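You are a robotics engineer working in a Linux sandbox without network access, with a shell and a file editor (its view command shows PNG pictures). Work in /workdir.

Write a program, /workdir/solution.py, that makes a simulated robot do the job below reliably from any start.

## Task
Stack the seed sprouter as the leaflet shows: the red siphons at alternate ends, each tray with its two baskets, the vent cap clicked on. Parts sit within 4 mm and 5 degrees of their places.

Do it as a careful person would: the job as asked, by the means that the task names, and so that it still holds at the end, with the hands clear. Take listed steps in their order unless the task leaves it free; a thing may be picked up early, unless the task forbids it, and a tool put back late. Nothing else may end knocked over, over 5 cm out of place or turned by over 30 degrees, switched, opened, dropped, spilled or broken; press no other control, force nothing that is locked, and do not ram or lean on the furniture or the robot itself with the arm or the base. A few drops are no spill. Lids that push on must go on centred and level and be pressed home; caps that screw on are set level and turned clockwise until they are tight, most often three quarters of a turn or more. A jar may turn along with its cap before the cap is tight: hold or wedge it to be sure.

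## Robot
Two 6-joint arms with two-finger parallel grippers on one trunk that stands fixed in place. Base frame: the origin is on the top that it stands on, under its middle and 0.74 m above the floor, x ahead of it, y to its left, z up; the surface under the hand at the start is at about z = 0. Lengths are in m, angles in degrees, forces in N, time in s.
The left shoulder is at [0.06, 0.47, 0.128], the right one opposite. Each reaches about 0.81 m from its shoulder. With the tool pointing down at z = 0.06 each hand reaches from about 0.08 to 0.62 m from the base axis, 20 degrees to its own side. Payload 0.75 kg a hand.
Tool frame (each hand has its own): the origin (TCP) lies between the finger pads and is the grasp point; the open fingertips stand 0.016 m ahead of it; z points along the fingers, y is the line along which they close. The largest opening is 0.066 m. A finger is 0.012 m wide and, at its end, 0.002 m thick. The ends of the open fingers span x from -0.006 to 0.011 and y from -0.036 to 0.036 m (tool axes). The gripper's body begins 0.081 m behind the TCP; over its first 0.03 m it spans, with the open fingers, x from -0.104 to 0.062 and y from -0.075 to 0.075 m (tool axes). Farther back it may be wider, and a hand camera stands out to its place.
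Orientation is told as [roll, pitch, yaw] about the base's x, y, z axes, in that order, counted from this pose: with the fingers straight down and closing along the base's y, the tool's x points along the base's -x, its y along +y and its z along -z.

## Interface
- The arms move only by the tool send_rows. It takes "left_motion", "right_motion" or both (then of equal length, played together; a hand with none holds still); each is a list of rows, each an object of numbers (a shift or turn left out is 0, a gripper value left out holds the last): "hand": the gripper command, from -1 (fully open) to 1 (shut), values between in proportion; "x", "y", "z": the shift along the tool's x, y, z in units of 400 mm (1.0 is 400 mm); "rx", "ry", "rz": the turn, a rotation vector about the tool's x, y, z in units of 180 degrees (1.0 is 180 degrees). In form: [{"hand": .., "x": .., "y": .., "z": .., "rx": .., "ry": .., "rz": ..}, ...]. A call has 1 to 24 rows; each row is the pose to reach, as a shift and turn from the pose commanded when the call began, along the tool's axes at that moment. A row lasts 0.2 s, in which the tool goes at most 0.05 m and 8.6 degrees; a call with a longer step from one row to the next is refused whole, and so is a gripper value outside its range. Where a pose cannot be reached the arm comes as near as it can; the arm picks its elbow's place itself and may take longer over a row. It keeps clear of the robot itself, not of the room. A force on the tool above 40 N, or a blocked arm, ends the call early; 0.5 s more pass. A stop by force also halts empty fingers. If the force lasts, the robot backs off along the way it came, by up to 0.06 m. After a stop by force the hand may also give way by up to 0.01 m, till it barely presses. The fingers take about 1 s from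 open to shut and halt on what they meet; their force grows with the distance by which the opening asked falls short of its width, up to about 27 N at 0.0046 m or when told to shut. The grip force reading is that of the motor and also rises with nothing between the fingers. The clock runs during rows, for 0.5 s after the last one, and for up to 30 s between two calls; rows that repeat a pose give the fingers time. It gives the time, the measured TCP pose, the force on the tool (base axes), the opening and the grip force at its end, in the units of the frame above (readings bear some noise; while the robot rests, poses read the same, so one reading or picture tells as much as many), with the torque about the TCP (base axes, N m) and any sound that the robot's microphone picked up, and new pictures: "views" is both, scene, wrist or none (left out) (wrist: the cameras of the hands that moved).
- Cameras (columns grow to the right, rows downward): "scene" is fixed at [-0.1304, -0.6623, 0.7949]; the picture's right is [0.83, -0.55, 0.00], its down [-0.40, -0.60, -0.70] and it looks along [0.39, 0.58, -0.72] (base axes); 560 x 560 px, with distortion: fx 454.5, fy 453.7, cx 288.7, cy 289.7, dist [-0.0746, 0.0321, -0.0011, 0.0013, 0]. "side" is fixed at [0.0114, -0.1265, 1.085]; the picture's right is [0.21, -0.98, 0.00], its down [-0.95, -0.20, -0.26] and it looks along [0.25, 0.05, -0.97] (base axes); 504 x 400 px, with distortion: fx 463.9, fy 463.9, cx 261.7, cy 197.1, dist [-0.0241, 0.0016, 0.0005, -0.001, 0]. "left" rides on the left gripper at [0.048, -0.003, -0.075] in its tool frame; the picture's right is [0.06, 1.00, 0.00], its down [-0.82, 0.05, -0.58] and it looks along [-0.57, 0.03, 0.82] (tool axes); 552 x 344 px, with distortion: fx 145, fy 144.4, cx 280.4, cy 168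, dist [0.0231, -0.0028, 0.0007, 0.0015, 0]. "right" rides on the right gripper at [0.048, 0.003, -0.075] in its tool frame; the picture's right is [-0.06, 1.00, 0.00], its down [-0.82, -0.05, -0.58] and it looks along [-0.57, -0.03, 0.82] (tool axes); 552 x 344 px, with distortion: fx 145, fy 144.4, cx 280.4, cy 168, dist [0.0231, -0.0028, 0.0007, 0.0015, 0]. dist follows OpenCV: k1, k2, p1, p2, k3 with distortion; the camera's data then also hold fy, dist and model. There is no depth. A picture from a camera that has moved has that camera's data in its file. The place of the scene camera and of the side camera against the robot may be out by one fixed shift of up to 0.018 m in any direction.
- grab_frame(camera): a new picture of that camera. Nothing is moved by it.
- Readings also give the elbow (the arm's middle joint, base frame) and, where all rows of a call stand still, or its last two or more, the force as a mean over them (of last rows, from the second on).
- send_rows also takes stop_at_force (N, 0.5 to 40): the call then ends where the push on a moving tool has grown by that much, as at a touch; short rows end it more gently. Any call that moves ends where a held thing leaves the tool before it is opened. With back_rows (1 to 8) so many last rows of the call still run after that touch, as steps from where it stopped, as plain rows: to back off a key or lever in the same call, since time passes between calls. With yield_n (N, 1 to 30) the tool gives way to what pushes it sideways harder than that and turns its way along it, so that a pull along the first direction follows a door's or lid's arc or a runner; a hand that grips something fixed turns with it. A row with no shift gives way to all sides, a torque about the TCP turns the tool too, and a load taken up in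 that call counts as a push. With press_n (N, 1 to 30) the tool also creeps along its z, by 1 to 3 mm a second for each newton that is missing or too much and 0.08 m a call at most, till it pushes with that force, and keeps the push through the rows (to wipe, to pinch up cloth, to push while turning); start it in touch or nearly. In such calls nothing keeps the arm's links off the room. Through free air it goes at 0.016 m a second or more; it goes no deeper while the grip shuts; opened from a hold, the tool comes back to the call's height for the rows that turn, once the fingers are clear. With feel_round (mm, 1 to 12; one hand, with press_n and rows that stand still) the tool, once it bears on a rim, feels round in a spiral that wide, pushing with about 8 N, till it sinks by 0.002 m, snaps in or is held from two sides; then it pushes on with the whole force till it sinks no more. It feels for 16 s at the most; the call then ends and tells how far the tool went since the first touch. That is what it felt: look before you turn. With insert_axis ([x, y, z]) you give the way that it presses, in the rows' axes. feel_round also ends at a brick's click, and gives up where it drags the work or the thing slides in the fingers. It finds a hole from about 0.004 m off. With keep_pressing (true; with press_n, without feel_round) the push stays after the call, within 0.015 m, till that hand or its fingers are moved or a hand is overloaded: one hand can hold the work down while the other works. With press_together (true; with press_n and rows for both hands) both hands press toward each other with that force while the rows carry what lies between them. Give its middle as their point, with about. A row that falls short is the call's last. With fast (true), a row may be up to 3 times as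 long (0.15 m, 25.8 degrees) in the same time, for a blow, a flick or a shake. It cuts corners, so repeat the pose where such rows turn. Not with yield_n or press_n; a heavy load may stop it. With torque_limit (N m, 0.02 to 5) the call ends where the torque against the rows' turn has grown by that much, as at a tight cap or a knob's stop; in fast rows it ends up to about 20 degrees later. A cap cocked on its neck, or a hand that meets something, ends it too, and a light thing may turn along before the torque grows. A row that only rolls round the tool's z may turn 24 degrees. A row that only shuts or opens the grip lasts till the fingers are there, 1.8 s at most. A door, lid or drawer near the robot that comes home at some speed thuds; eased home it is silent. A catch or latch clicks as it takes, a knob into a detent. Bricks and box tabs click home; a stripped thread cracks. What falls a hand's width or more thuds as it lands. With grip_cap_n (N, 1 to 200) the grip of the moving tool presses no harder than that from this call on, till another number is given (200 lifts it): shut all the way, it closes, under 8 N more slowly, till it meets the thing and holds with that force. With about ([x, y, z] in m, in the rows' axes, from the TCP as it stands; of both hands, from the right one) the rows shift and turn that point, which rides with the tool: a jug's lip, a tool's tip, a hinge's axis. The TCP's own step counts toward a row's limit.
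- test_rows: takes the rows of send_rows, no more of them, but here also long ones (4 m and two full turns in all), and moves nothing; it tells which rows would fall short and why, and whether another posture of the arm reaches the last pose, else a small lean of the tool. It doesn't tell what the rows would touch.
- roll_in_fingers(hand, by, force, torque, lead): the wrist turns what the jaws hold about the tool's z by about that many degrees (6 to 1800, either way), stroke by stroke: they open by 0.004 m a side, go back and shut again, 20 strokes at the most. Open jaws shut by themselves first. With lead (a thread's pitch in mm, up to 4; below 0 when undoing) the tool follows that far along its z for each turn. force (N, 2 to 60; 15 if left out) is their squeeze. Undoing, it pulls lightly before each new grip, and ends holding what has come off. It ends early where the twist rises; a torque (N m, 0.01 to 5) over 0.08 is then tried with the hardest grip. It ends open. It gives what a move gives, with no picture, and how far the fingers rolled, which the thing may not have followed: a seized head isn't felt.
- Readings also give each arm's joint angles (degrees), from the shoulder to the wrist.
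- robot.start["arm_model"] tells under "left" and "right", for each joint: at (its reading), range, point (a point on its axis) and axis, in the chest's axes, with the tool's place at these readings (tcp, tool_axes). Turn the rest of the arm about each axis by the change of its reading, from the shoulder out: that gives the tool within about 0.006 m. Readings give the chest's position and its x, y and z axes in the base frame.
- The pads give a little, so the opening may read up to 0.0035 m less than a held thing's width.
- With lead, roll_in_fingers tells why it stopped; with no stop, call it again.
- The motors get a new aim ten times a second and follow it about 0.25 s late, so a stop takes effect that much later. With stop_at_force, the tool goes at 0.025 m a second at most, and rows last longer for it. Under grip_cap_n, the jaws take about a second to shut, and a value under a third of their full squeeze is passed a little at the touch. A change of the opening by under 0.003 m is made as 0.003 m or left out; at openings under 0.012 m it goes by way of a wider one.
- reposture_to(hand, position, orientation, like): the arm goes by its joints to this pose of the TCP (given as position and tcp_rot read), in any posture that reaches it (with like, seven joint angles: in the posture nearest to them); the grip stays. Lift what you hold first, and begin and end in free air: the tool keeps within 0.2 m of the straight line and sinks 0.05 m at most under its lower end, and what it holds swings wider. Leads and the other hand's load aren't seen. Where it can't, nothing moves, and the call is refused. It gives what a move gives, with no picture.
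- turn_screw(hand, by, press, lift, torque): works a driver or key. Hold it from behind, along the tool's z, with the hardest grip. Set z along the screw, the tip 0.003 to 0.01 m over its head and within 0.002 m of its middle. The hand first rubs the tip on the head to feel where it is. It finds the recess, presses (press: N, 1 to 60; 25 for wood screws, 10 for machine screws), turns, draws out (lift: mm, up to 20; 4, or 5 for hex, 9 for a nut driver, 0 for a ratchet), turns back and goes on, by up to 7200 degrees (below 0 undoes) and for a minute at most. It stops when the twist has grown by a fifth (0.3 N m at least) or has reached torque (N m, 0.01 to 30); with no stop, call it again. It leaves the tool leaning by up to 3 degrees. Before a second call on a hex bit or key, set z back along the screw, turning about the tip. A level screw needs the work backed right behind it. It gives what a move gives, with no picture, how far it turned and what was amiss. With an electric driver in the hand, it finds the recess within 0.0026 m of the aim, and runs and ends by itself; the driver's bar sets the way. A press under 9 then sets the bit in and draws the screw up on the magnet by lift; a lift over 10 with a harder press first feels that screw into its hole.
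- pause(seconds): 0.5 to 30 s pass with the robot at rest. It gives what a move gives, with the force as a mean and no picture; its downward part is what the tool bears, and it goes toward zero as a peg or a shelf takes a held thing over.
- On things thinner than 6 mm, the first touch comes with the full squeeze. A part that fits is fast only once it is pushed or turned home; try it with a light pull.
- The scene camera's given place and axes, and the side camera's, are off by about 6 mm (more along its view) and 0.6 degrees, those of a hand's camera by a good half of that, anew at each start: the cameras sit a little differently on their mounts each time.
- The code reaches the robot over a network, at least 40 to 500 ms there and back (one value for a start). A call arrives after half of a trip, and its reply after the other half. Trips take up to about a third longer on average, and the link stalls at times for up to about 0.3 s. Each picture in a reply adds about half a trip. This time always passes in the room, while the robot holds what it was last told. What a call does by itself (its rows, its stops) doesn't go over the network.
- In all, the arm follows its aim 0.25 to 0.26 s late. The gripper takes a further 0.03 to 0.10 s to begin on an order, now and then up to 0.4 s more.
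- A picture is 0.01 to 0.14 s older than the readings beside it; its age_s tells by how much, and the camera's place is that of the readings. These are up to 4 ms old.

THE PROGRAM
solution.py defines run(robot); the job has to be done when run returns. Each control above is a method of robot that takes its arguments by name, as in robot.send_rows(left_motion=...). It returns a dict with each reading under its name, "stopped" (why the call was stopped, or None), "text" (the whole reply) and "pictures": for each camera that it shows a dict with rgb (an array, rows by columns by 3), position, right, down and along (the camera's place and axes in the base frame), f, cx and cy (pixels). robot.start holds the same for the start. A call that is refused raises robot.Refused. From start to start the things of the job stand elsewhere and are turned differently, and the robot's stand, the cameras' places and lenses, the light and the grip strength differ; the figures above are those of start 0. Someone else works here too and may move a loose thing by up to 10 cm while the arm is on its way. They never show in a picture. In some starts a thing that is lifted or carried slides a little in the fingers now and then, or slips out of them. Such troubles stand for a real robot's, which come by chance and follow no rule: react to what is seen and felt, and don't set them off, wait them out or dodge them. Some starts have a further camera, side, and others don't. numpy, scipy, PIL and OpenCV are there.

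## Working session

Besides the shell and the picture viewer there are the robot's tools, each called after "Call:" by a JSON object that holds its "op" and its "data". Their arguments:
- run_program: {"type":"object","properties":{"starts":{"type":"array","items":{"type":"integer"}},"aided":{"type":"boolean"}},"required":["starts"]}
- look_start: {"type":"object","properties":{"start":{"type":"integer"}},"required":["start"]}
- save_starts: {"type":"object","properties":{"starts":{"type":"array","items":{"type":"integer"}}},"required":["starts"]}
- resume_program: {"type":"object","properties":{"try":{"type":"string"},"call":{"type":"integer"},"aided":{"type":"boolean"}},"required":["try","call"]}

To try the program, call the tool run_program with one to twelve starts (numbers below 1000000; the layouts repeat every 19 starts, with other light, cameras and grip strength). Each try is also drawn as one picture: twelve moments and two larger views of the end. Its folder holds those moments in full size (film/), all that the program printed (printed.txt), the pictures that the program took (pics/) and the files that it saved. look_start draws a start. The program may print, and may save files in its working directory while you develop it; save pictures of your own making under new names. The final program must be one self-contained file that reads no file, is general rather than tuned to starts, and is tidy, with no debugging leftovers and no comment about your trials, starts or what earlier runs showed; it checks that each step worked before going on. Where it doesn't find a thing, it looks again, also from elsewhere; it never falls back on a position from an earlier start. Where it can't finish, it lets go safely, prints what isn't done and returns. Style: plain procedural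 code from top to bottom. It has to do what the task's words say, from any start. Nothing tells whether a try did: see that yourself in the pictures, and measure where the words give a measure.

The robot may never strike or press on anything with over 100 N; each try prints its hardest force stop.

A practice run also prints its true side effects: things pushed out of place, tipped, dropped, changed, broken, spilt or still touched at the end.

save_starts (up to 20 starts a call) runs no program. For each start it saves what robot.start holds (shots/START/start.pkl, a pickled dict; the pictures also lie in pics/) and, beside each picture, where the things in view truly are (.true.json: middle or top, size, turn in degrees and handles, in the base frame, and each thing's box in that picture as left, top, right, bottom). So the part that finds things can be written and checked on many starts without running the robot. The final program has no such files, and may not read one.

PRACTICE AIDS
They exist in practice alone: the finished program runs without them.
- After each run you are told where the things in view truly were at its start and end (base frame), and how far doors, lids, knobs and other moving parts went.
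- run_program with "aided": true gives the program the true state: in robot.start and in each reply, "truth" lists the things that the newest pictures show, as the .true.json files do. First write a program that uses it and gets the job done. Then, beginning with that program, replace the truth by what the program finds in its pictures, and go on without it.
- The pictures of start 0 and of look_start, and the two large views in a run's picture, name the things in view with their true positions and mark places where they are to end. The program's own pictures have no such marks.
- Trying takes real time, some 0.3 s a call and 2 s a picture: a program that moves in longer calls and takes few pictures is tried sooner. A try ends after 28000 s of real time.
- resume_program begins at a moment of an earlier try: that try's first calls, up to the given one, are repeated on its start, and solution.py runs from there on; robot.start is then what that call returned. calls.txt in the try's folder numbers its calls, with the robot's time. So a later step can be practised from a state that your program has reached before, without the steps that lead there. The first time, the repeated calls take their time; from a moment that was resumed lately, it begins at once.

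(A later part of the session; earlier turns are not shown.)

```bash
cd /workdir && cat src/p7*.py src/p8*.py
```

```text
# ---------------------------------------------------------------- looking around

# Places of the left hand from which the table is surveyed: x, y, z, yaw and pitch.
SURVEY = [(0.33, 0.30, 0.21, 0, 25), (0.33, 0.10, 0.21, 15, 25), (0.34, 0.10, 0.20, 0, -5),
          (0.30, 0.12, 0.17, -40, 5), (0.27, 0.16, 0.17, -90, 5), (0.14, 0.17, 0.21, -130, 0),
          (0.17, 0.20, 0.23, -60, -10), (0.15, 0.20, 0.23, 0, 0), (0.26, 0.20, 0.19, 70, 0)]
LAST_SEEN = {}


def take_view(robot, arm):
    return make_view(arm, robot.grab_frame(camera=arm["name"])["pictures"][arm["name"]])


def survey(robot):
    """Maps the table from both hands, which also calibrates the arms."""
    views = []
    for arm in ARMS.values():
        reposture(robot, arm, rest_joints(arm))
    for arm in ARMS.values():
        for x, y, z, yaw, pitch in SURVEY:
            T = hand_at(x, arm["side"] * y, z, arm["side"] * yaw * DEG, pitch * DEG)
            follow(robot, arm, [reach(arm, T)])
            views.append(take_view(robot, arm))
        follow(robot, arm, [rest_joints(arm)])
        arm["resting"] = True
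    study(views, [sort for sort in SORTS if SORTS[sort][2] not in COLOURLESS])
    find_leaflet(views)
    FILTER["cov"] *= 2
    study(views, list(SORTS))
    THINGS.extend([new_thing("foot", np.eye(4)), new_thing("pole", np.eye(4))])
    THINGS.extend(new_thing("turret", upright(*arm["shoulder"][:2])) for arm in ARMS.values())


def look(robot, arm):
    view = take_view(robot, arm)
    if arm["held"]:
        allow_for_slide(view, arm["held"])
    track(view)
    return view


def allow_for_slide(view, held):
    """Lets the filter move the held thing between the pads if the picture shows that it has slid."""
    loosen_node(held, spread(0.1, 0.1, 0.1, 0.1))
    steady = FILTER["cov"].copy()
    for firm in fit_outlines(view, [held])[0]:
        loosen_grip(view["arm"], 3, 5)
        slid = fit_outlines(view, [held])[0][0]
        if slid["support"] < SEEN or on_edge(slid).mean() < on_edge(firm).mean() + 0.07:
            FILTER["cov"] = steady


def loosen_grip(arm, slide, swing):
    """The held thing may have slid along the pads and swung between them, by so many mm and degrees."""
    at_pads = adjoint(inv(in_hand(arm)) @ PAD)
    play = np.r_[np.array([0.6, 0.1, 1]) * slide * MM, np.array([0.15, 1, 0.15]) * swing * DEG]
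    loosen_node(arm["held"], at_pads @ np.diag(play ** 2) @ at_pads.T)


def in_sight(thing):
    return bool(thing["fit"]) and thing["fit"]["support"] > SEEN


def is_gone(thing):
    return bool(thing["fit"]) and thing["fit"]["support"] < 0.4


def lose(thing):
    LAST_SEEN[thing["sort"]] = world_pose(thing)[:3, 3] * (1, 1, 0)
    forget(thing)


def loosen_stack(across, yaw, lowest=0):
    """A tier may have slid with all that is on it, by so many mm and degrees."""
    tier = tiers()[lowest]["T"]
    motion = np.zeros((len(FILTER["cov"]), 6))
    for thing in stacked():
        if thing["T"][2, 3] >= tier[2, 3]:
            motion[thing["at"]] = adjoint(inv(thing["T"]) @ tier)
    FILTER["cov"] += motion @ spread(across, 0, 0, yaw) @ motion.T


def lookouts(place):
    """Arms and joints from which a place on the table can be seen."""
    for turn in (0, 60, -60):
        for arm in sorted(ARMS.values(), key=lambda arm: norm(place - arm["shoulder"])):
            bearing = np.arctan2(*(place - arm["shoulder"])[1::-1]) + turn * DEG
            for height in (0.12, 0.18, 0.24):
                T = within_reach(arm, upright(*place, bearing) @ hand_at(-0.08, 0, height, 0, 12 * DEG))
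                q = joints_for(arm, T)
                if (q is not None and norm(T[:2, 3] - place[:2]) < 0.25
                        and clearance(arm, q, carried_points(arm)) > 25 * MM):
                    yield arm, q
                    break


def side_view(arm, place, turn):
    """The joints from which the whole stack at place is seen, a turn off the way from the shoulder."""
    for part in (1, 0.5):
        bearing = np.arctan2(*(place - arm["shoulder"])[1::-1]) + turn * part
        for back, height, pitch in ((0.14, 0.22, 38), (0.11, 0.235, 34), (0.16, 0.20, 45), (0.09, 0.26, 28)):
            q = joints_for(arm, upright(*place, bearing) @ hand_at(-back, 0, height, 0, pitch * DEG))
            if q is not None and clearance(arm, q, carried_points(arm)) > 20 * MM and way_to(arm, q):
                return q
    return None


def search(robot, sort, count):
    """Looks from more places until so many loose parts of a sort are known."""
    known = [thing["T"][:3, 3] for thing in loose(sort)] + [0.3 * X]
    near = LAST_SEEN.get(sort, known[0])
    places = np.mgrid[0.1:0.62:0.17, -0.4:0.41:0.2, 0:1].reshape(3, -1).T
    for k, place in enumerate([near] + sorted(places, key=lambda place: norm(place - near))):
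        for _, (arm, q) in zip(range(1 if k else 4), lookouts(place)):
            if len(loose(sort)) >= count:
                return
            if way_to(arm, q):
                travel(robot, arm, q)
                view = look(robot, arm)
                if discover(view, sort):
                    track(view)


# ---------------------------------------------------------------- taking and setting down

# How far a thing is over its seat when it first meets the part that takes it.
MOUTH = {"tray": 6 * MM, "lid": 6 * MM, "basket": 37 * MM, "siphon": 18 * MM, "cap": 18 * MM}
# Where a thing is tried next when it is caught at the mouth: ahead and to the left, in mm.
NUDGES = ((1.4, 0), (-1.4, 0), (0, 1.2), (0, -1.2), (2.6, 0), (-2.6, 0), (0, 0))


def confirm(robot, arm, thing):
    """Looks whether a thing is still where it is thought to be."""
    before = thing["T"]
    loosen_node(thing, spread(1.5, 0, 0, 1.5))
    view = look(robot, arm)
    if is_gone(thing):
        lose(thing)
        if discover(view, thing["sort"]):
            track(view)
        raise Trouble(f"the {thing['sort']} is not where it was")
    if before[:3, 0] @ thing["T"][:3, 0] < 0:
        raise Trouble(f"the {thing['sort']} lies the other way round")


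def is_holding(arm):
    return -4 * MM < arm["width"] - arm["plan"]["thickness"] < 2 * MM


def rise(robot, arm):
    glide(robot, arm, raised(tool_pose(arm), HOVER), 15 * MM)


def pick(robot, plan):
    arm, thing, grip = plan["arm"], plan["thing"], plan["grip"]
    depth = depth_of(thing, thing["base"])
    arm["plan"] = plan
    thing["tried"].append(plan["key"])
    set_grip(robot, arm, plan["opening"])
    travel(robot, arm, reach(arm, hover(arm, thing["T"] @ grip)))
    confirm(robot, arm, thing)
    glide(robot, arm, raised(thing["T"] @ grip, depth))
    confirm(robot, arm, thing)
    settle(robot, arm, raised(thing["T"] @ grip, depth), 2.5)
    glide(robot, arm, thing["T"] @ grip)
    settle(robot, arm, thing["T"] @ grip, 1.5)
    set_grip(robot, arm, 0)
    if not is_holding(arm):
        raise Trouble(f"the fingers did not close on the {thing['sort']}")
    # While it still stands, its height tells how far it is from the camera.
    loosen_node(thing, spread(1.2, 0.1, 0.4, 1.5))
    reset_node(thing, predict(look(robot, arm), thing)[0], spread(0.4, 0.3, 0.3, 0.4))
    thing["hand"], arm["held"] = arm, thing
    rise(robot, arm)
    thing.update(base=TABLE, inside=None)
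    loosen_grip(arm, 0.3, 0.5)
    look(robot, arm)
    if not is_holding(arm):
        raise Trouble(f"the {thing['sort']} has slipped")


def target(plan, lift):
    """The tool pose at which the held thing is by lift over its seat."""
    seat = plan["base"]["T"] @ plan["seat"] @ pose(plan["nudge"])
    return raised(seat @ inv(in_hand(plan["arm"])), lift)


def misfit(plan):
    """The pose of a thing in the frame of its seat."""
    return inv(plan["base"]["T"] @ plan["seat"]) @ world_pose(plan["thing"])


def is_seated(plan):
    T, kind = misfit(plan), plan["thing"]["kind"]
    corners = plan["thing"]["body"]["corners"] * (1, 1, 0)
    high = apply(T, corners)[:, 2].max()
    return high < (3.5 if kind in TIERS else 5.5) * MM and norm(T[:2, 3]) < 4 * MM


def lower(robot, plan, mouth):
    """Brings the held thing to the mouth of its seat, and down in short steps while it follows."""
    arm, is_cap = plan["arm"], plan["thing"]["kind"] == "cap" and plan["base"] is not TABLE
    glide(robot, arm, target(plan, mouth + 6 * MM))
    look(robot, arm)
    settle(robot, arm, swung(arm, target(plan, mouth - 1 * MM), 7 * MM))
    lift = max(mouth - 7 * MM, -4 * MM) if mouth > 10 * MM else -4 * MM
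    dip(robot, arm, target(plan, lift))
    if is_cap and misfit(plan)[2, 3] < lift + 3.5 * MM:
        glide(robot, arm, swung(arm, target(plan, 0), 5 * MM), 5 * MM)
        dip(robot, arm, target(plan, -3 * MM))
        press_home(robot, arm)
    while not is_cap and lift > -3 * MM and misfit(plan)[2, 3] < lift + 3.5 * MM:
        lift = max(lift - 8 * MM, -3 * MM)
        glide(robot, arm, target(plan, lift), 5 * MM, learn=False)
    look(robot, arm)


def insert(robot, plan):
    """Lowers the held thing until it is home. If it is caught, it is tried a little to one side."""
    arm, thing = plan["arm"], plan["thing"]
    mouth = MOUTH[thing["kind"]]
    for ahead, left in NUDGES:
        arm["snapped"] = False
        lower(robot, plan, mouth)
        if arm["snapped"] if thing["kind"] == "cap" else is_seated(plan):
            return
        lean = misfit(plan)[:3, 2] * (1, 1, 0)
        if thing["kind"] in ROUND or norm(lean) < 1.5 * DEG:
            # Ahead is the hand's forward way; for a basket it is away from the divider.
            x, y = -inv(plan["seat"])[:2, 3] if thing["kind"] == "basket" else -inv(in_hand(arm))[:2, 0]
            plan["nudge"] = apply(upright(0, 0, 0, np.arctan2(y, x)), np.array([ahead, left, 0]) * MM)
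        else:
            plan["nudge"] += lean / norm(lean) * 1.2 * MM
        glide(robot, arm, raised(tool_pose(arm), mouth + 10 * MM - misfit(plan)[2, 3]))
        loosen_grip(arm, 0.5, 2)
        loosen_stack(1, 0.6)
        look(robot, arm)
    raise Trouble(f"the {thing['sort']} does not go home")


def confirm_stack(robot, arm, base):
    for doubt in (0.7, 5):
        loosen_stack(doubt, doubt / 2)
        look(robot, arm)
        if not is_gone(base) or sum(map(in_sight, stacked())) > 1:
            return
    if base["kind"] == "dish":
        lose(base)
    raise Trouble("the stack is not where it was")


def inspect(robot, plan):
    """Looks whether a thing that was let go is in its seat. A tier then stands level on the one below."""
    thing, base = plan["thing"], plan["base"]
    thing["placed"] = True
    loosen_stack(1, 0.6)
    look(robot, plan["arm"])
    if not in_sight(thing):
        loosen_node(thing, spread(3, 3, 3, 3))
        look(robot, plan["arm"])
    thing["placed"] = thing["kind"] == "cap" or is_seated(plan) and not is_gone(thing)
    if thing["placed"] and thing["kind"] in TIERS:
        jacobian = np.zeros((6, len(FILTER["cov"])))
        jacobian[:, thing["at"]] = np.eye(6)
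        jacobian[:, base["at"]] = -adjoint(inv(thing["T"]) @ base["T"])
        narrow_filter(jacobian, spread(0.8, 0.2, 0.1, 0.6), -twist(misfit(plan)))
        for covered in [other for other in THINGS if other["inside"] is base]:
            forget(covered)


def place(robot, plan):
    arm, thing, base = plan["arm"], plan["thing"], plan["base"]
    aside = pose(-X * 30 * MM * (thing["kind"] in TIERS and base is not TABLE))
    travel(robot, arm, reach(arm, hover(arm, target(plan, 0) @ aside)))
    thing["inside"] = base if is_inside(thing, base) else None
    if base is TABLE:
        look(robot, arm)
        lower(robot, plan, 0)
    else:
        confirm_stack(robot, arm, base)
        insert(robot, plan)
    let_go(robot, plan)
    rise(robot, arm)
    arm["plan"] = None
    if base is not TABLE:
        inspect(robot, plan)


def let_go(robot, plan):
    arm, thing, base = plan["arm"], plan["thing"], plan["base"]
    T = world_pose(thing)
    if base is TABLE:
        reset_node(thing, upright(*T[:2, 3], 0, yaw_of(T)), spread(2, 0.05, 0.02, 2))
    else:
        reset_node(thing, T, spread(1.2, 1.5, 1.2, 1.2))
    thing.update(hand=None, base=base, tried=[])
    arm["held"] = None
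    set_grip(robot, arm, plan["thickness"] + 12 * MM)


def park(robot, plan):
    """Sets the held thing down on a free spot."""
    arm, thing = plan["arm"], plan["thing"]
    for spot in free_spots(thing):
        cost, turn = best_turn(arm, thing, spot, TABLE, inv(in_hand(arm)), plan["opening"])
        spot = spot @ upright(0, 0, 0, turn)
        if cost < 3 and way_to(arm, reach(arm, hover(arm, spot @ inv(in_hand(arm))))):
            place(robot, dict(plan, base=TABLE, seat=spot, nudge=np.zeros(3)))
            return
    raise Trouble(f"there is no room for the {thing['sort']}")


def recover(robot):
    """After a trouble: lifts the hand clear, and sets down what it still holds."""
    for arm in ARMS.values():
        plan = arm["plan"]
        if plan is None:
            continue
        take_readings(arm, robot.pause(seconds=1))
        if arm["held"] and not is_holding(arm):
            lose(arm["held"])
            arm["held"] = None
        if not arm["held"]:
            set_grip(robot, arm, plan["opening"])
        if clearance(arm, arm["q"], carried_points(arm)) < 15 * MM:
            rise(robot, arm)
        if arm["held"]:
            find_dish(robot)
            park(robot, plan)
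        arm["plan"] = None


# ---------------------------------------------------------------- the job

def find_dish(robot):
    if tiers():
        return
    search(robot, "dish", 1)
    if not of_sort("dish"):
        raise Trouble("the dish is not to be seen")
    dish = of_sort("dish")[0]
    dish["placed"] = True
    if dish["T"][1, 0] > 0:
        turn_about(dish)


def clear_the_way(robot):
    """Moves those parts aside that would be hard to get at once the stack has grown."""
    for sort in SORTS:
        for step, thing in assign(sort, 0):
            plan = choose(thing, step)
            if plan and plan["base"] is TABLE:
                try:
                    recover(robot)
                    pick(robot, plan)
                    place(robot, plan)
                except (Trouble, robot.Refused) as trouble:
                    print(f"{trouble}; going on")


def do_step(robot, step):
    sort = STEPS[step][0]
    recover(robot)
    search(robot, sort, 1)
    if not loose(sort):
        raise Trouble(f"no {sort} is to be seen")
    astray = [thing for thing in loose(sort) if thing["base"] is not TABLE]
    thing = astray[0] if astray else assign(sort, step)[0][1]
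    plan = choose(thing, step)
    if plan is None:
        lose(thing)
        raise Trouble(f"there is no way to the {sort}")
    pick(robot, plan)
    place(robot, plan)
    return thing["placed"]


def stack_up(robot):
    """Gives the steps that are not done."""
    for step in range(len(STEPS)):
        for _ in range(10):
            try:
                if do_step(robot, step):
                    break
            except (Trouble, robot.Refused) as trouble:
                print(f"{trouble}; trying again")
        else:
            return STEPS[step:]
    return []


def lean_of_stack(robot):
    """Looks at the stack from four sides. Gives how far the lid is off the dish's axis."""
    for lowest in range(len(tiers())):
        loosen_stack(0.8, 0.3, lowest)
    dish, lid = tiers()[0], tiers()[-1]
    for arm in sorted(ARMS.values(), key=lambda arm: arm["resting"]):
        set_grip(robot, arm, OPEN)
        for turn in (-40, 40):
            q = side_view(arm, dish["T"][:3, 3], turn * DEG)
            if q is not None:
                travel(robot, arm, q)
                look(robot, arm)
    return apply(inv(dish["T"]), lid["T"][:3, 3]) * (1, 1, 0) @ dish["T"][:3, :3].T


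def nudge_lid(robot, shift):
    """Shuts the fingers on the vent cap a little to one side of it, which takes the lid along."""
    cap = of_sort("vent cap")[0]
    goal = upright(*(tiers()[-1]["T"] @ STEPS[-1][1])[:3, 3] + shift, np.arctan2(shift[1], shift[0]))
    point, _, [(_, _, opening, _)] = GRIPS["cap"]
    best = (np.inf, None, None)
    for pitch in np.array([0, 8, -8, 16, -16, 24, -24, 32, -32]) * DEG:
        for spin in np.array([90, -90, 75, -75, 105, -105]) * DEG:
            for arm in ARMS.values():
                T = goal @ hand_at(*np.array(point) * MM, spin, pitch) @ inv(PAD)
                cost = (pitch / (16 * DEG)) ** 2 + 8 * abs(np.cos(spin))
                if cost < best[0]:
                    cost += stance_cost(arm, T, finger_points(opening * MM), [cap, tiers()[-1]], 22 * MM)
                    best = min(best, (cost, arm, T), key=lambda choice: choice[0])
    _, arm, T = best
    if arm is None:
        raise Trouble("there is no way to the vent cap")
    grip = inv(tiers()[-1]["T"]) @ T
    set_grip(robot, arm, opening * MM)
    travel(robot, arm, reach(arm, hover(arm, T)))
    look(robot, arm)
    glide(robot, arm, raised(tiers()[-1]["T"] @ grip, 22 * MM))
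    look(robot, arm)
    glide(robot, arm, tiers()[-1]["T"] @ grip)
    settle(robot, arm, tiers()[-1]["T"] @ grip)
    set_grip(robot, arm, 0)
    set_grip(robot, arm, opening * MM)
    rise(robot, arm)


def straighten(robot):
    """Each tier has a little play on the one below. Where that adds up, the lid is brought back."""
    for _ in range(3):
        lean = lean_of_stack(robot)
        if norm(lean) < 1.5 * MM:
            return
        nudge_lid(robot, -lean / norm(lean) * min(norm(lean) + 0.5 * MM, 4 * MM))


def run(robot):
    for name in ("left", "right"):
        ARMS[name] = make_arm(robot.start, name)
    left_over = STEPS
    try:
        survey(robot)
        find_dish(robot)
        for sort in SORTS:
            search(robot, sort, SORTS[sort][1] - (sort == "dish"))
        clear_the_way(robot)
        left_over = stack_up(robot)
        if not left_over:
            straighten(robot)
    except (Trouble, robot.Refused) as trouble:
        print(trouble)
    for _ in range(3):
        try:
            recover(robot)
            for arm in ARMS.values():
                rest(robot, arm)
            break
        except (Trouble, robot.Refused) as trouble:
            print(trouble)
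    print("Not stacked: " + ", ".join(sort for sort, _ in left_over) if left_over else "The sprouter is stacked.")
```

```bash
cd /workdir && cat dev1.py; echo -------; cat dev2.py; echo ------; cat devlib.py; echo -----; cat rp.py; echo ----; cat w5.py; cat build.sh; cat ed.py
```

```text
import traceback
ROB=[None]
NAMES={'sprouter dish':'dish','sprouter tray':'tray','sprouter lid':'lid','green seed basket':'green basket','orange seed basket':'orange basket','purple seed basket':'purple basket','siphon cap':'siphon','vent cap':'vent cap','sprouter leaflet':'leaflet'}
def f6(t): return '[%5.1f %5.1f %5.1f |%5.1f %5.1f %5.1f]'%tuple(np.r_[t[:3]*1e3,t[3:]/DEG])
def wrapf(name,after=None,before=None):
    f=globals()[name]
    def w(*a,**k):
        if before: before(*a,**k)
        r=f(*a,**k)
        if after: after(r,*a,**k)
        return r
    globals()[name]=w
def print(*a):
    dprint('PRINT',ROB[0].n,*a); builtins.print(*a)
CUR={}; REC=[]
def rel():
    return 'rel'+f6(twist(misfit(CUR['place']))) if 'place' in CUR else ''
def sup(t): return '-' if not t or not t.get('fit') else '%.2f/%.2f'%(t['fit']['support'],t['fit']['share'])
def trt(th):
    T=world_pose(th); c=[t for t in ROB[0].last.get('truth',[]) if NAMES.get(t['name'])==th['sort']]
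    return min(c,key=lambda t:norm(np.array(t['centre'])-apply(T,th['body']['middle']))) if c else None
def tr(th):
    t=trt(th)
    return 'TRUE %s yaw %s tilt %s z %s'%(t['centre'][:2],t['yaw'],t['tilt'],t['foot_top_z']) if t else ''
def overlay(view,sc=2):
    im=cv2.resize(view['lens']['rgb'][...,::-1],None,fx=sc,fy=sc,interpolation=cv2.INTER_CUBIC)
    for t in THINGS:
        if not t['shape'] or t['hand'] not in (None,view['arm']): continue
        T=predict(view,t)[0]
        if T[2,3]<0.02 or norm(T[:3,3])>0.45: continue
        uv=visible_outline(view,t,T,neighbours(view,t))[0]
        for u in uv:
            x,y=np.round((u+0.5)*sc-0.5).astype(int); im[y,x]=(255,0,0) if t['hand'] else (0,255,255) if t['channel']!='pale' else (0,0,255)
        if len(uv) and t.get('fit'): cv2.putText(im,'%.2f'%t['fit']['support'],tuple((uv.mean(0)*sc).astype(int).tolist()),0,0.4,(255,0,255))
    cv2.putText(im,str(ROB[0].n),(5,15),0,0.5,(0,255,0))
    return im[:280*sc]
def b_look(robot,arm): CUR['held0']=arm['held']['T'].copy() if arm['held'] else None; CUR['slid']=False
def a_look(r,robot,arm):
    cv2.imwrite('ov_%03d.jpg'%robot.n,overlay(r),[cv2.IMWRITE_JPEG_QUALITY,92])
    th=CUR.get('thing')
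    if CUR.get('straight'):
        tt={round(t['foot_top_z'][0]*1e3):np.array(t['centre'][:2]) for t in ROB[0].last.get('truth',[]) if t['name'] in ('sprouter dish','sprouter tray','sprouter lid')}
        dprint('   side',robot.n,arm['name'],'sup',[sup(t) for t in tiers()],'est',[((t['T'][:2,3]-tiers()[0]['T'][:2,3])*1e3).round(1).tolist() for t in tiers()[1:]],'true',[((tt[k]-tt[0])*1e3).round().tolist() for k in sorted(tt) if k] if 0 in tt else '',tt.get(0,np.zeros(1))*1e3); return
    if th is None: dprint('   look',robot.n); return
    base=CUR['place']['base'] if 'place' in CUR else None
    dprint('   look',robot.n,'thing',sup(th),'base',sup(base),rel(),('SLID' if CUR['slid'] else 'd')+f6(twist(inv(CUR['held0'])@arm['held']['T'])) if arm['held'] else '',tr(th))
    REC.append(dict(n=robot.n,sort=th['sort'],held=bool(arm['held']),sup=th['fit'] and th['fit']['support'],bsup=base and base.get('fit') and base['fit']['support'],rel=twist(misfit(CUR['place'])) if base else None,true=trt(th),btrue=trt(base) if base and base is not TABLE else None,slid=CUR['slid'],T=world_pose(th),B=base and base['T'],seat=base and CUR['place']['seat']))
wrapf('look',a_look,b_look)
def a_slide(r,view,held): CUR['slid']=np.trace(FILTER['cov'][held['at'],held['at']][:3,:3])>(3.2*MM)**2
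wrapf('allow_for_slide',a_slide)
def b_pick(robot,plan):
    CUR.clear(); CUR.update(thing=plan['thing'],plan=plan); dprint('PICK',plan['thing']['sort'],plan['thing']['T'][:3,3].round(3).tolist(),plan['arm']['name'],plan['key'][1],round(plan['key'][2]/DEG),'cost %.1f'%plan['cost'],'call',robot.n,'t',robot.t)
wrapf('pick',None,b_pick)
def b_place(robot,plan): CUR['place']=plan; dprint('  PLACE on',plan['base']['kind'],'call',robot.n)
wrapf('place',lambda r,robot,plan:dprint('  DONE',plan['thing']['sort'],plan['thing']['placed']),b_place)
wrapf('lower',None,lambda robot,plan,m:dprint('  LOWER nudge',plan['nudge']*1e3))
def b_settle(robot,arm,T,*a): CUR['n']=robot.n; CUR['m']=miss(arm,arm['q'],T)
wrapf('settle',lambda r,robot,arm,T,*a:robot.n>CUR['n'] and dprint('   settle',robot.n-CUR['n'],f6(CUR['m']),'->',f6(miss(arm,arm['q'],T))),b_settle)
wrapf('dip',lambda r,robot,arm,T,*a,**k:dprint('   dip',robot.n,rel(),'lag %.1f'%(-miss(arm,arm['q'],T)[2]*1e3),'F',robot.last.get(arm['name']+'_force')))
wrapf('glide',lambda r,robot,arm,T,*a,**k:k.get('learn') is False and dprint('   step',robot.n,rel(),'lag %.1f'%(-miss(arm,arm['q'],T)[2]*1e3),'F',robot.last.get(arm['name']+'_force')))
wrapf('press_home',lambda r,robot,arm:dprint('   pressed',robot.n,arm['snapped'],rel(),[(x[2].get(arm['name']+'_force'),x[2].get('heard')) for x in LOG[CUR['n']:]]),lambda robot,arm:CUR.update(n=robot.n))
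wrapf('set_grip',lambda r,robot,arm,w:w==0 and dprint('   grip %.1f'%(arm['width']*1e3)))
wrapf('survey',lambda r,robot:dprint('SURVEY',[(t['sort'] or t['kind'],t['seen'],t['missed']) for t in THINGS]))
wrapf('discover',lambda r,view,sort,*a:r and ROB[0].n>42 and dprint('   FOUND',sort,[t['T'][:3,3].round(3).tolist() for t in r]))
wrapf('detour',lambda r,*a:dprint('   detour',r and len(r)))
wrapf('lean_of_stack',lambda r,robot:dprint('LEAN',r*1e3,'call',robot.n),lambda robot:(CUR.clear(),CUR.update(straight=1)))
wrapf('nudge_lid',None,lambda robot,s:dprint('NUDGE',s*1e3,'call',robot.n))
_run=run
def run(robot):
    robot=ROB[0]=Rec(robot)
    try: _run(robot)
    except Exception: dprint('CRASH',traceback.format_exc())
    dprint('END t',robot.t,'calls',robot.n,'cpu',time.process_time())
    save_log(); pickle.dump(REC,open('rec.pkl','wb'))
-------

def many_views(robot):
    CUR.clear(); CUR.update(straight=1)
    for lowest in range(len(tiers())): loosen_stack(0.8, 0.3, lowest)
    dish = tiers()[0]
    for arm in sorted(ARMS.values(), key=lambda arm: arm["resting"]):
        set_grip(robot, arm, OPEN)
        for bearing, c, h, p in VIEWS:
            cam = hand_at(0, 0, 0, 0, p * DEG) @ arm["mount"]
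            T = upright(*dish["T"][:3, 3], -arm["side"] * bearing * DEG) @ hand_at(-c - cam[0, 3], 0, h - cam[2, 3], 0, p * DEG)
            q = joints_for(arm, T)
            if q is not None and room_in_joints(q) > 8 * DEG and clearance(arm, q, carried_points(arm)) > 15 * MM and way_to(arm, q):
                dprint('VIEW', bearing, c, h, p, round(room_in_joints(q) / DEG))
                if robot: travel(robot, arm, q); look(robot, arm)
            else: dprint('NOVIEW', bearing, c, h, p)
VIEWS = [(90, 0.14, 0.33, 20), (90, 0.17, 0.30, 27), (130, 0.14, 0.32, 20), (55, 0.15, 0.32, 22), (10, 0.11, 0.32, 20), (10, 0.14, 0.30, 26)]
straighten = many_views
------


# ======== development only ========
import builtins, pickle, time
LOG = []
def dprint(*a):
    with open('dbg.txt', 'a') as f: builtins.print(*a, file=f)
np.set_printoptions(precision=2, suppress=True, linewidth=220)
class Rec:
    def __init__(s, robot):
        s._r = robot; s.start = robot.start; s.Refused = robot.Refused; s.n = 0; s.t = 0; s.truth = {}; s.last = robot.start
        LOG.append(('start', {}, robot.start))
    def __getattr__(s, name):
        def call(**kw):
            r = getattr(s._r, name)(**kw); s.n += 1; s.t = r.get('t', s.t); s.last = r
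            LOG.append((name, kw, r))
            if r.get('stopped') or r.get('heard') or 'out of reach' in r['text']: dprint('   !! call', s.n, name, [l for l in r['text'].split('\n') if not l.startswith(('left_','right_','chest','t:','left j','right j'))])
            return r
        return call
def save_log():
    pickle.dump(LOG, open('log.pkl', 'wb'))
-----
# deterministic replay of a logged run with the same solution; snapshots the state before each look and pick
import sys,pickle,os,cv2
sol,run=sys.argv[1:3]; last=int(sys.argv[3]) if len(sys.argv)>3 else 10**9
L=pickle.load(open(f'runs/{run}/log.pkl','rb')); src=open(sol).read()
os.makedirs(f'tmp/snap/{run}',exist_ok=True); os.chdir(f'tmp/snap/{run}')
g={'__name__':'s'}; exec(compile(src,'/workdir/'+sol,'exec'),g)
class Fake:
    class Refused(Exception): pass
    start=L[0][2]; n=0
    def __getattr__(s,name):
        def call(**kw):
            s.n+=1
            if s.n>=len(L) or s.n>last: os._exit(0)
            if L[s.n][0]!=name: print('DIVERGED',s.n,name,L[s.n][0]); os._exit(0)
            return L[s.n][2]
        return call
F=Fake()
def snap(tag):
    for t in g['THINGS']: t['fit']=None if tag=='pick' else t.get('fit')
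    pickle.dump({k:g[k] for k in ('THINGS','FILTER','ARMS','TABLE','CUR')},open(f'{tag}_{F.n+(tag=="look"):03d}.pkl','wb'))
g['wrapf']('pick',None,lambda robot,plan:(g['CUR'].update(next=plan),snap('pick')))
g['wrapf']('look',None,lambda *a:snap('look'))
g['run'](F)
----
import re,glob,sys
for f in sorted(glob.glob('runs/01[6789]*/dbg.txt')):
    cur=''; prev=None; phase=''
    for l in open(f):
        if l.startswith('PICK'): cur=l.split('[')[0][5:]+' '.join(l.split(']')[1].split()[:3]); prev=None; phase='lift'
        if 'PLACE' in l: phase='hover'
        if 'LOWER' in l: phase='lower'
        if ' dip ' in l: phase='down'
        m=re.search(r'look (\d+) thing (\S+).*?(?:rel\[ *(\S+) +(\S+) +(\S+).*?)?(SLID| d)\[(.*?)\].*tilt (\S+) z \[(\S+),',l)
        if m and m[6]=='SLID': print(f[5:-8],m[1],cur,phase,m[2],m[7],'tilt',m[8])
#!/bin/bash
cd /workdir; cat src/p*.py devlib.py "$@" > solution.py; python -m pyflakes solution.py 2>/dev/null; python -c "import ast;ast.parse(open('solution.py').read())"
def sub(p,a,b):
    import glob
    p=glob.glob('/workdir/src/'+p+'*')[0]; s=open(p).read(); assert s.count(a)==1,(p,a,s.count(a)); open(p,'w').write(s.replace(a,b))
```

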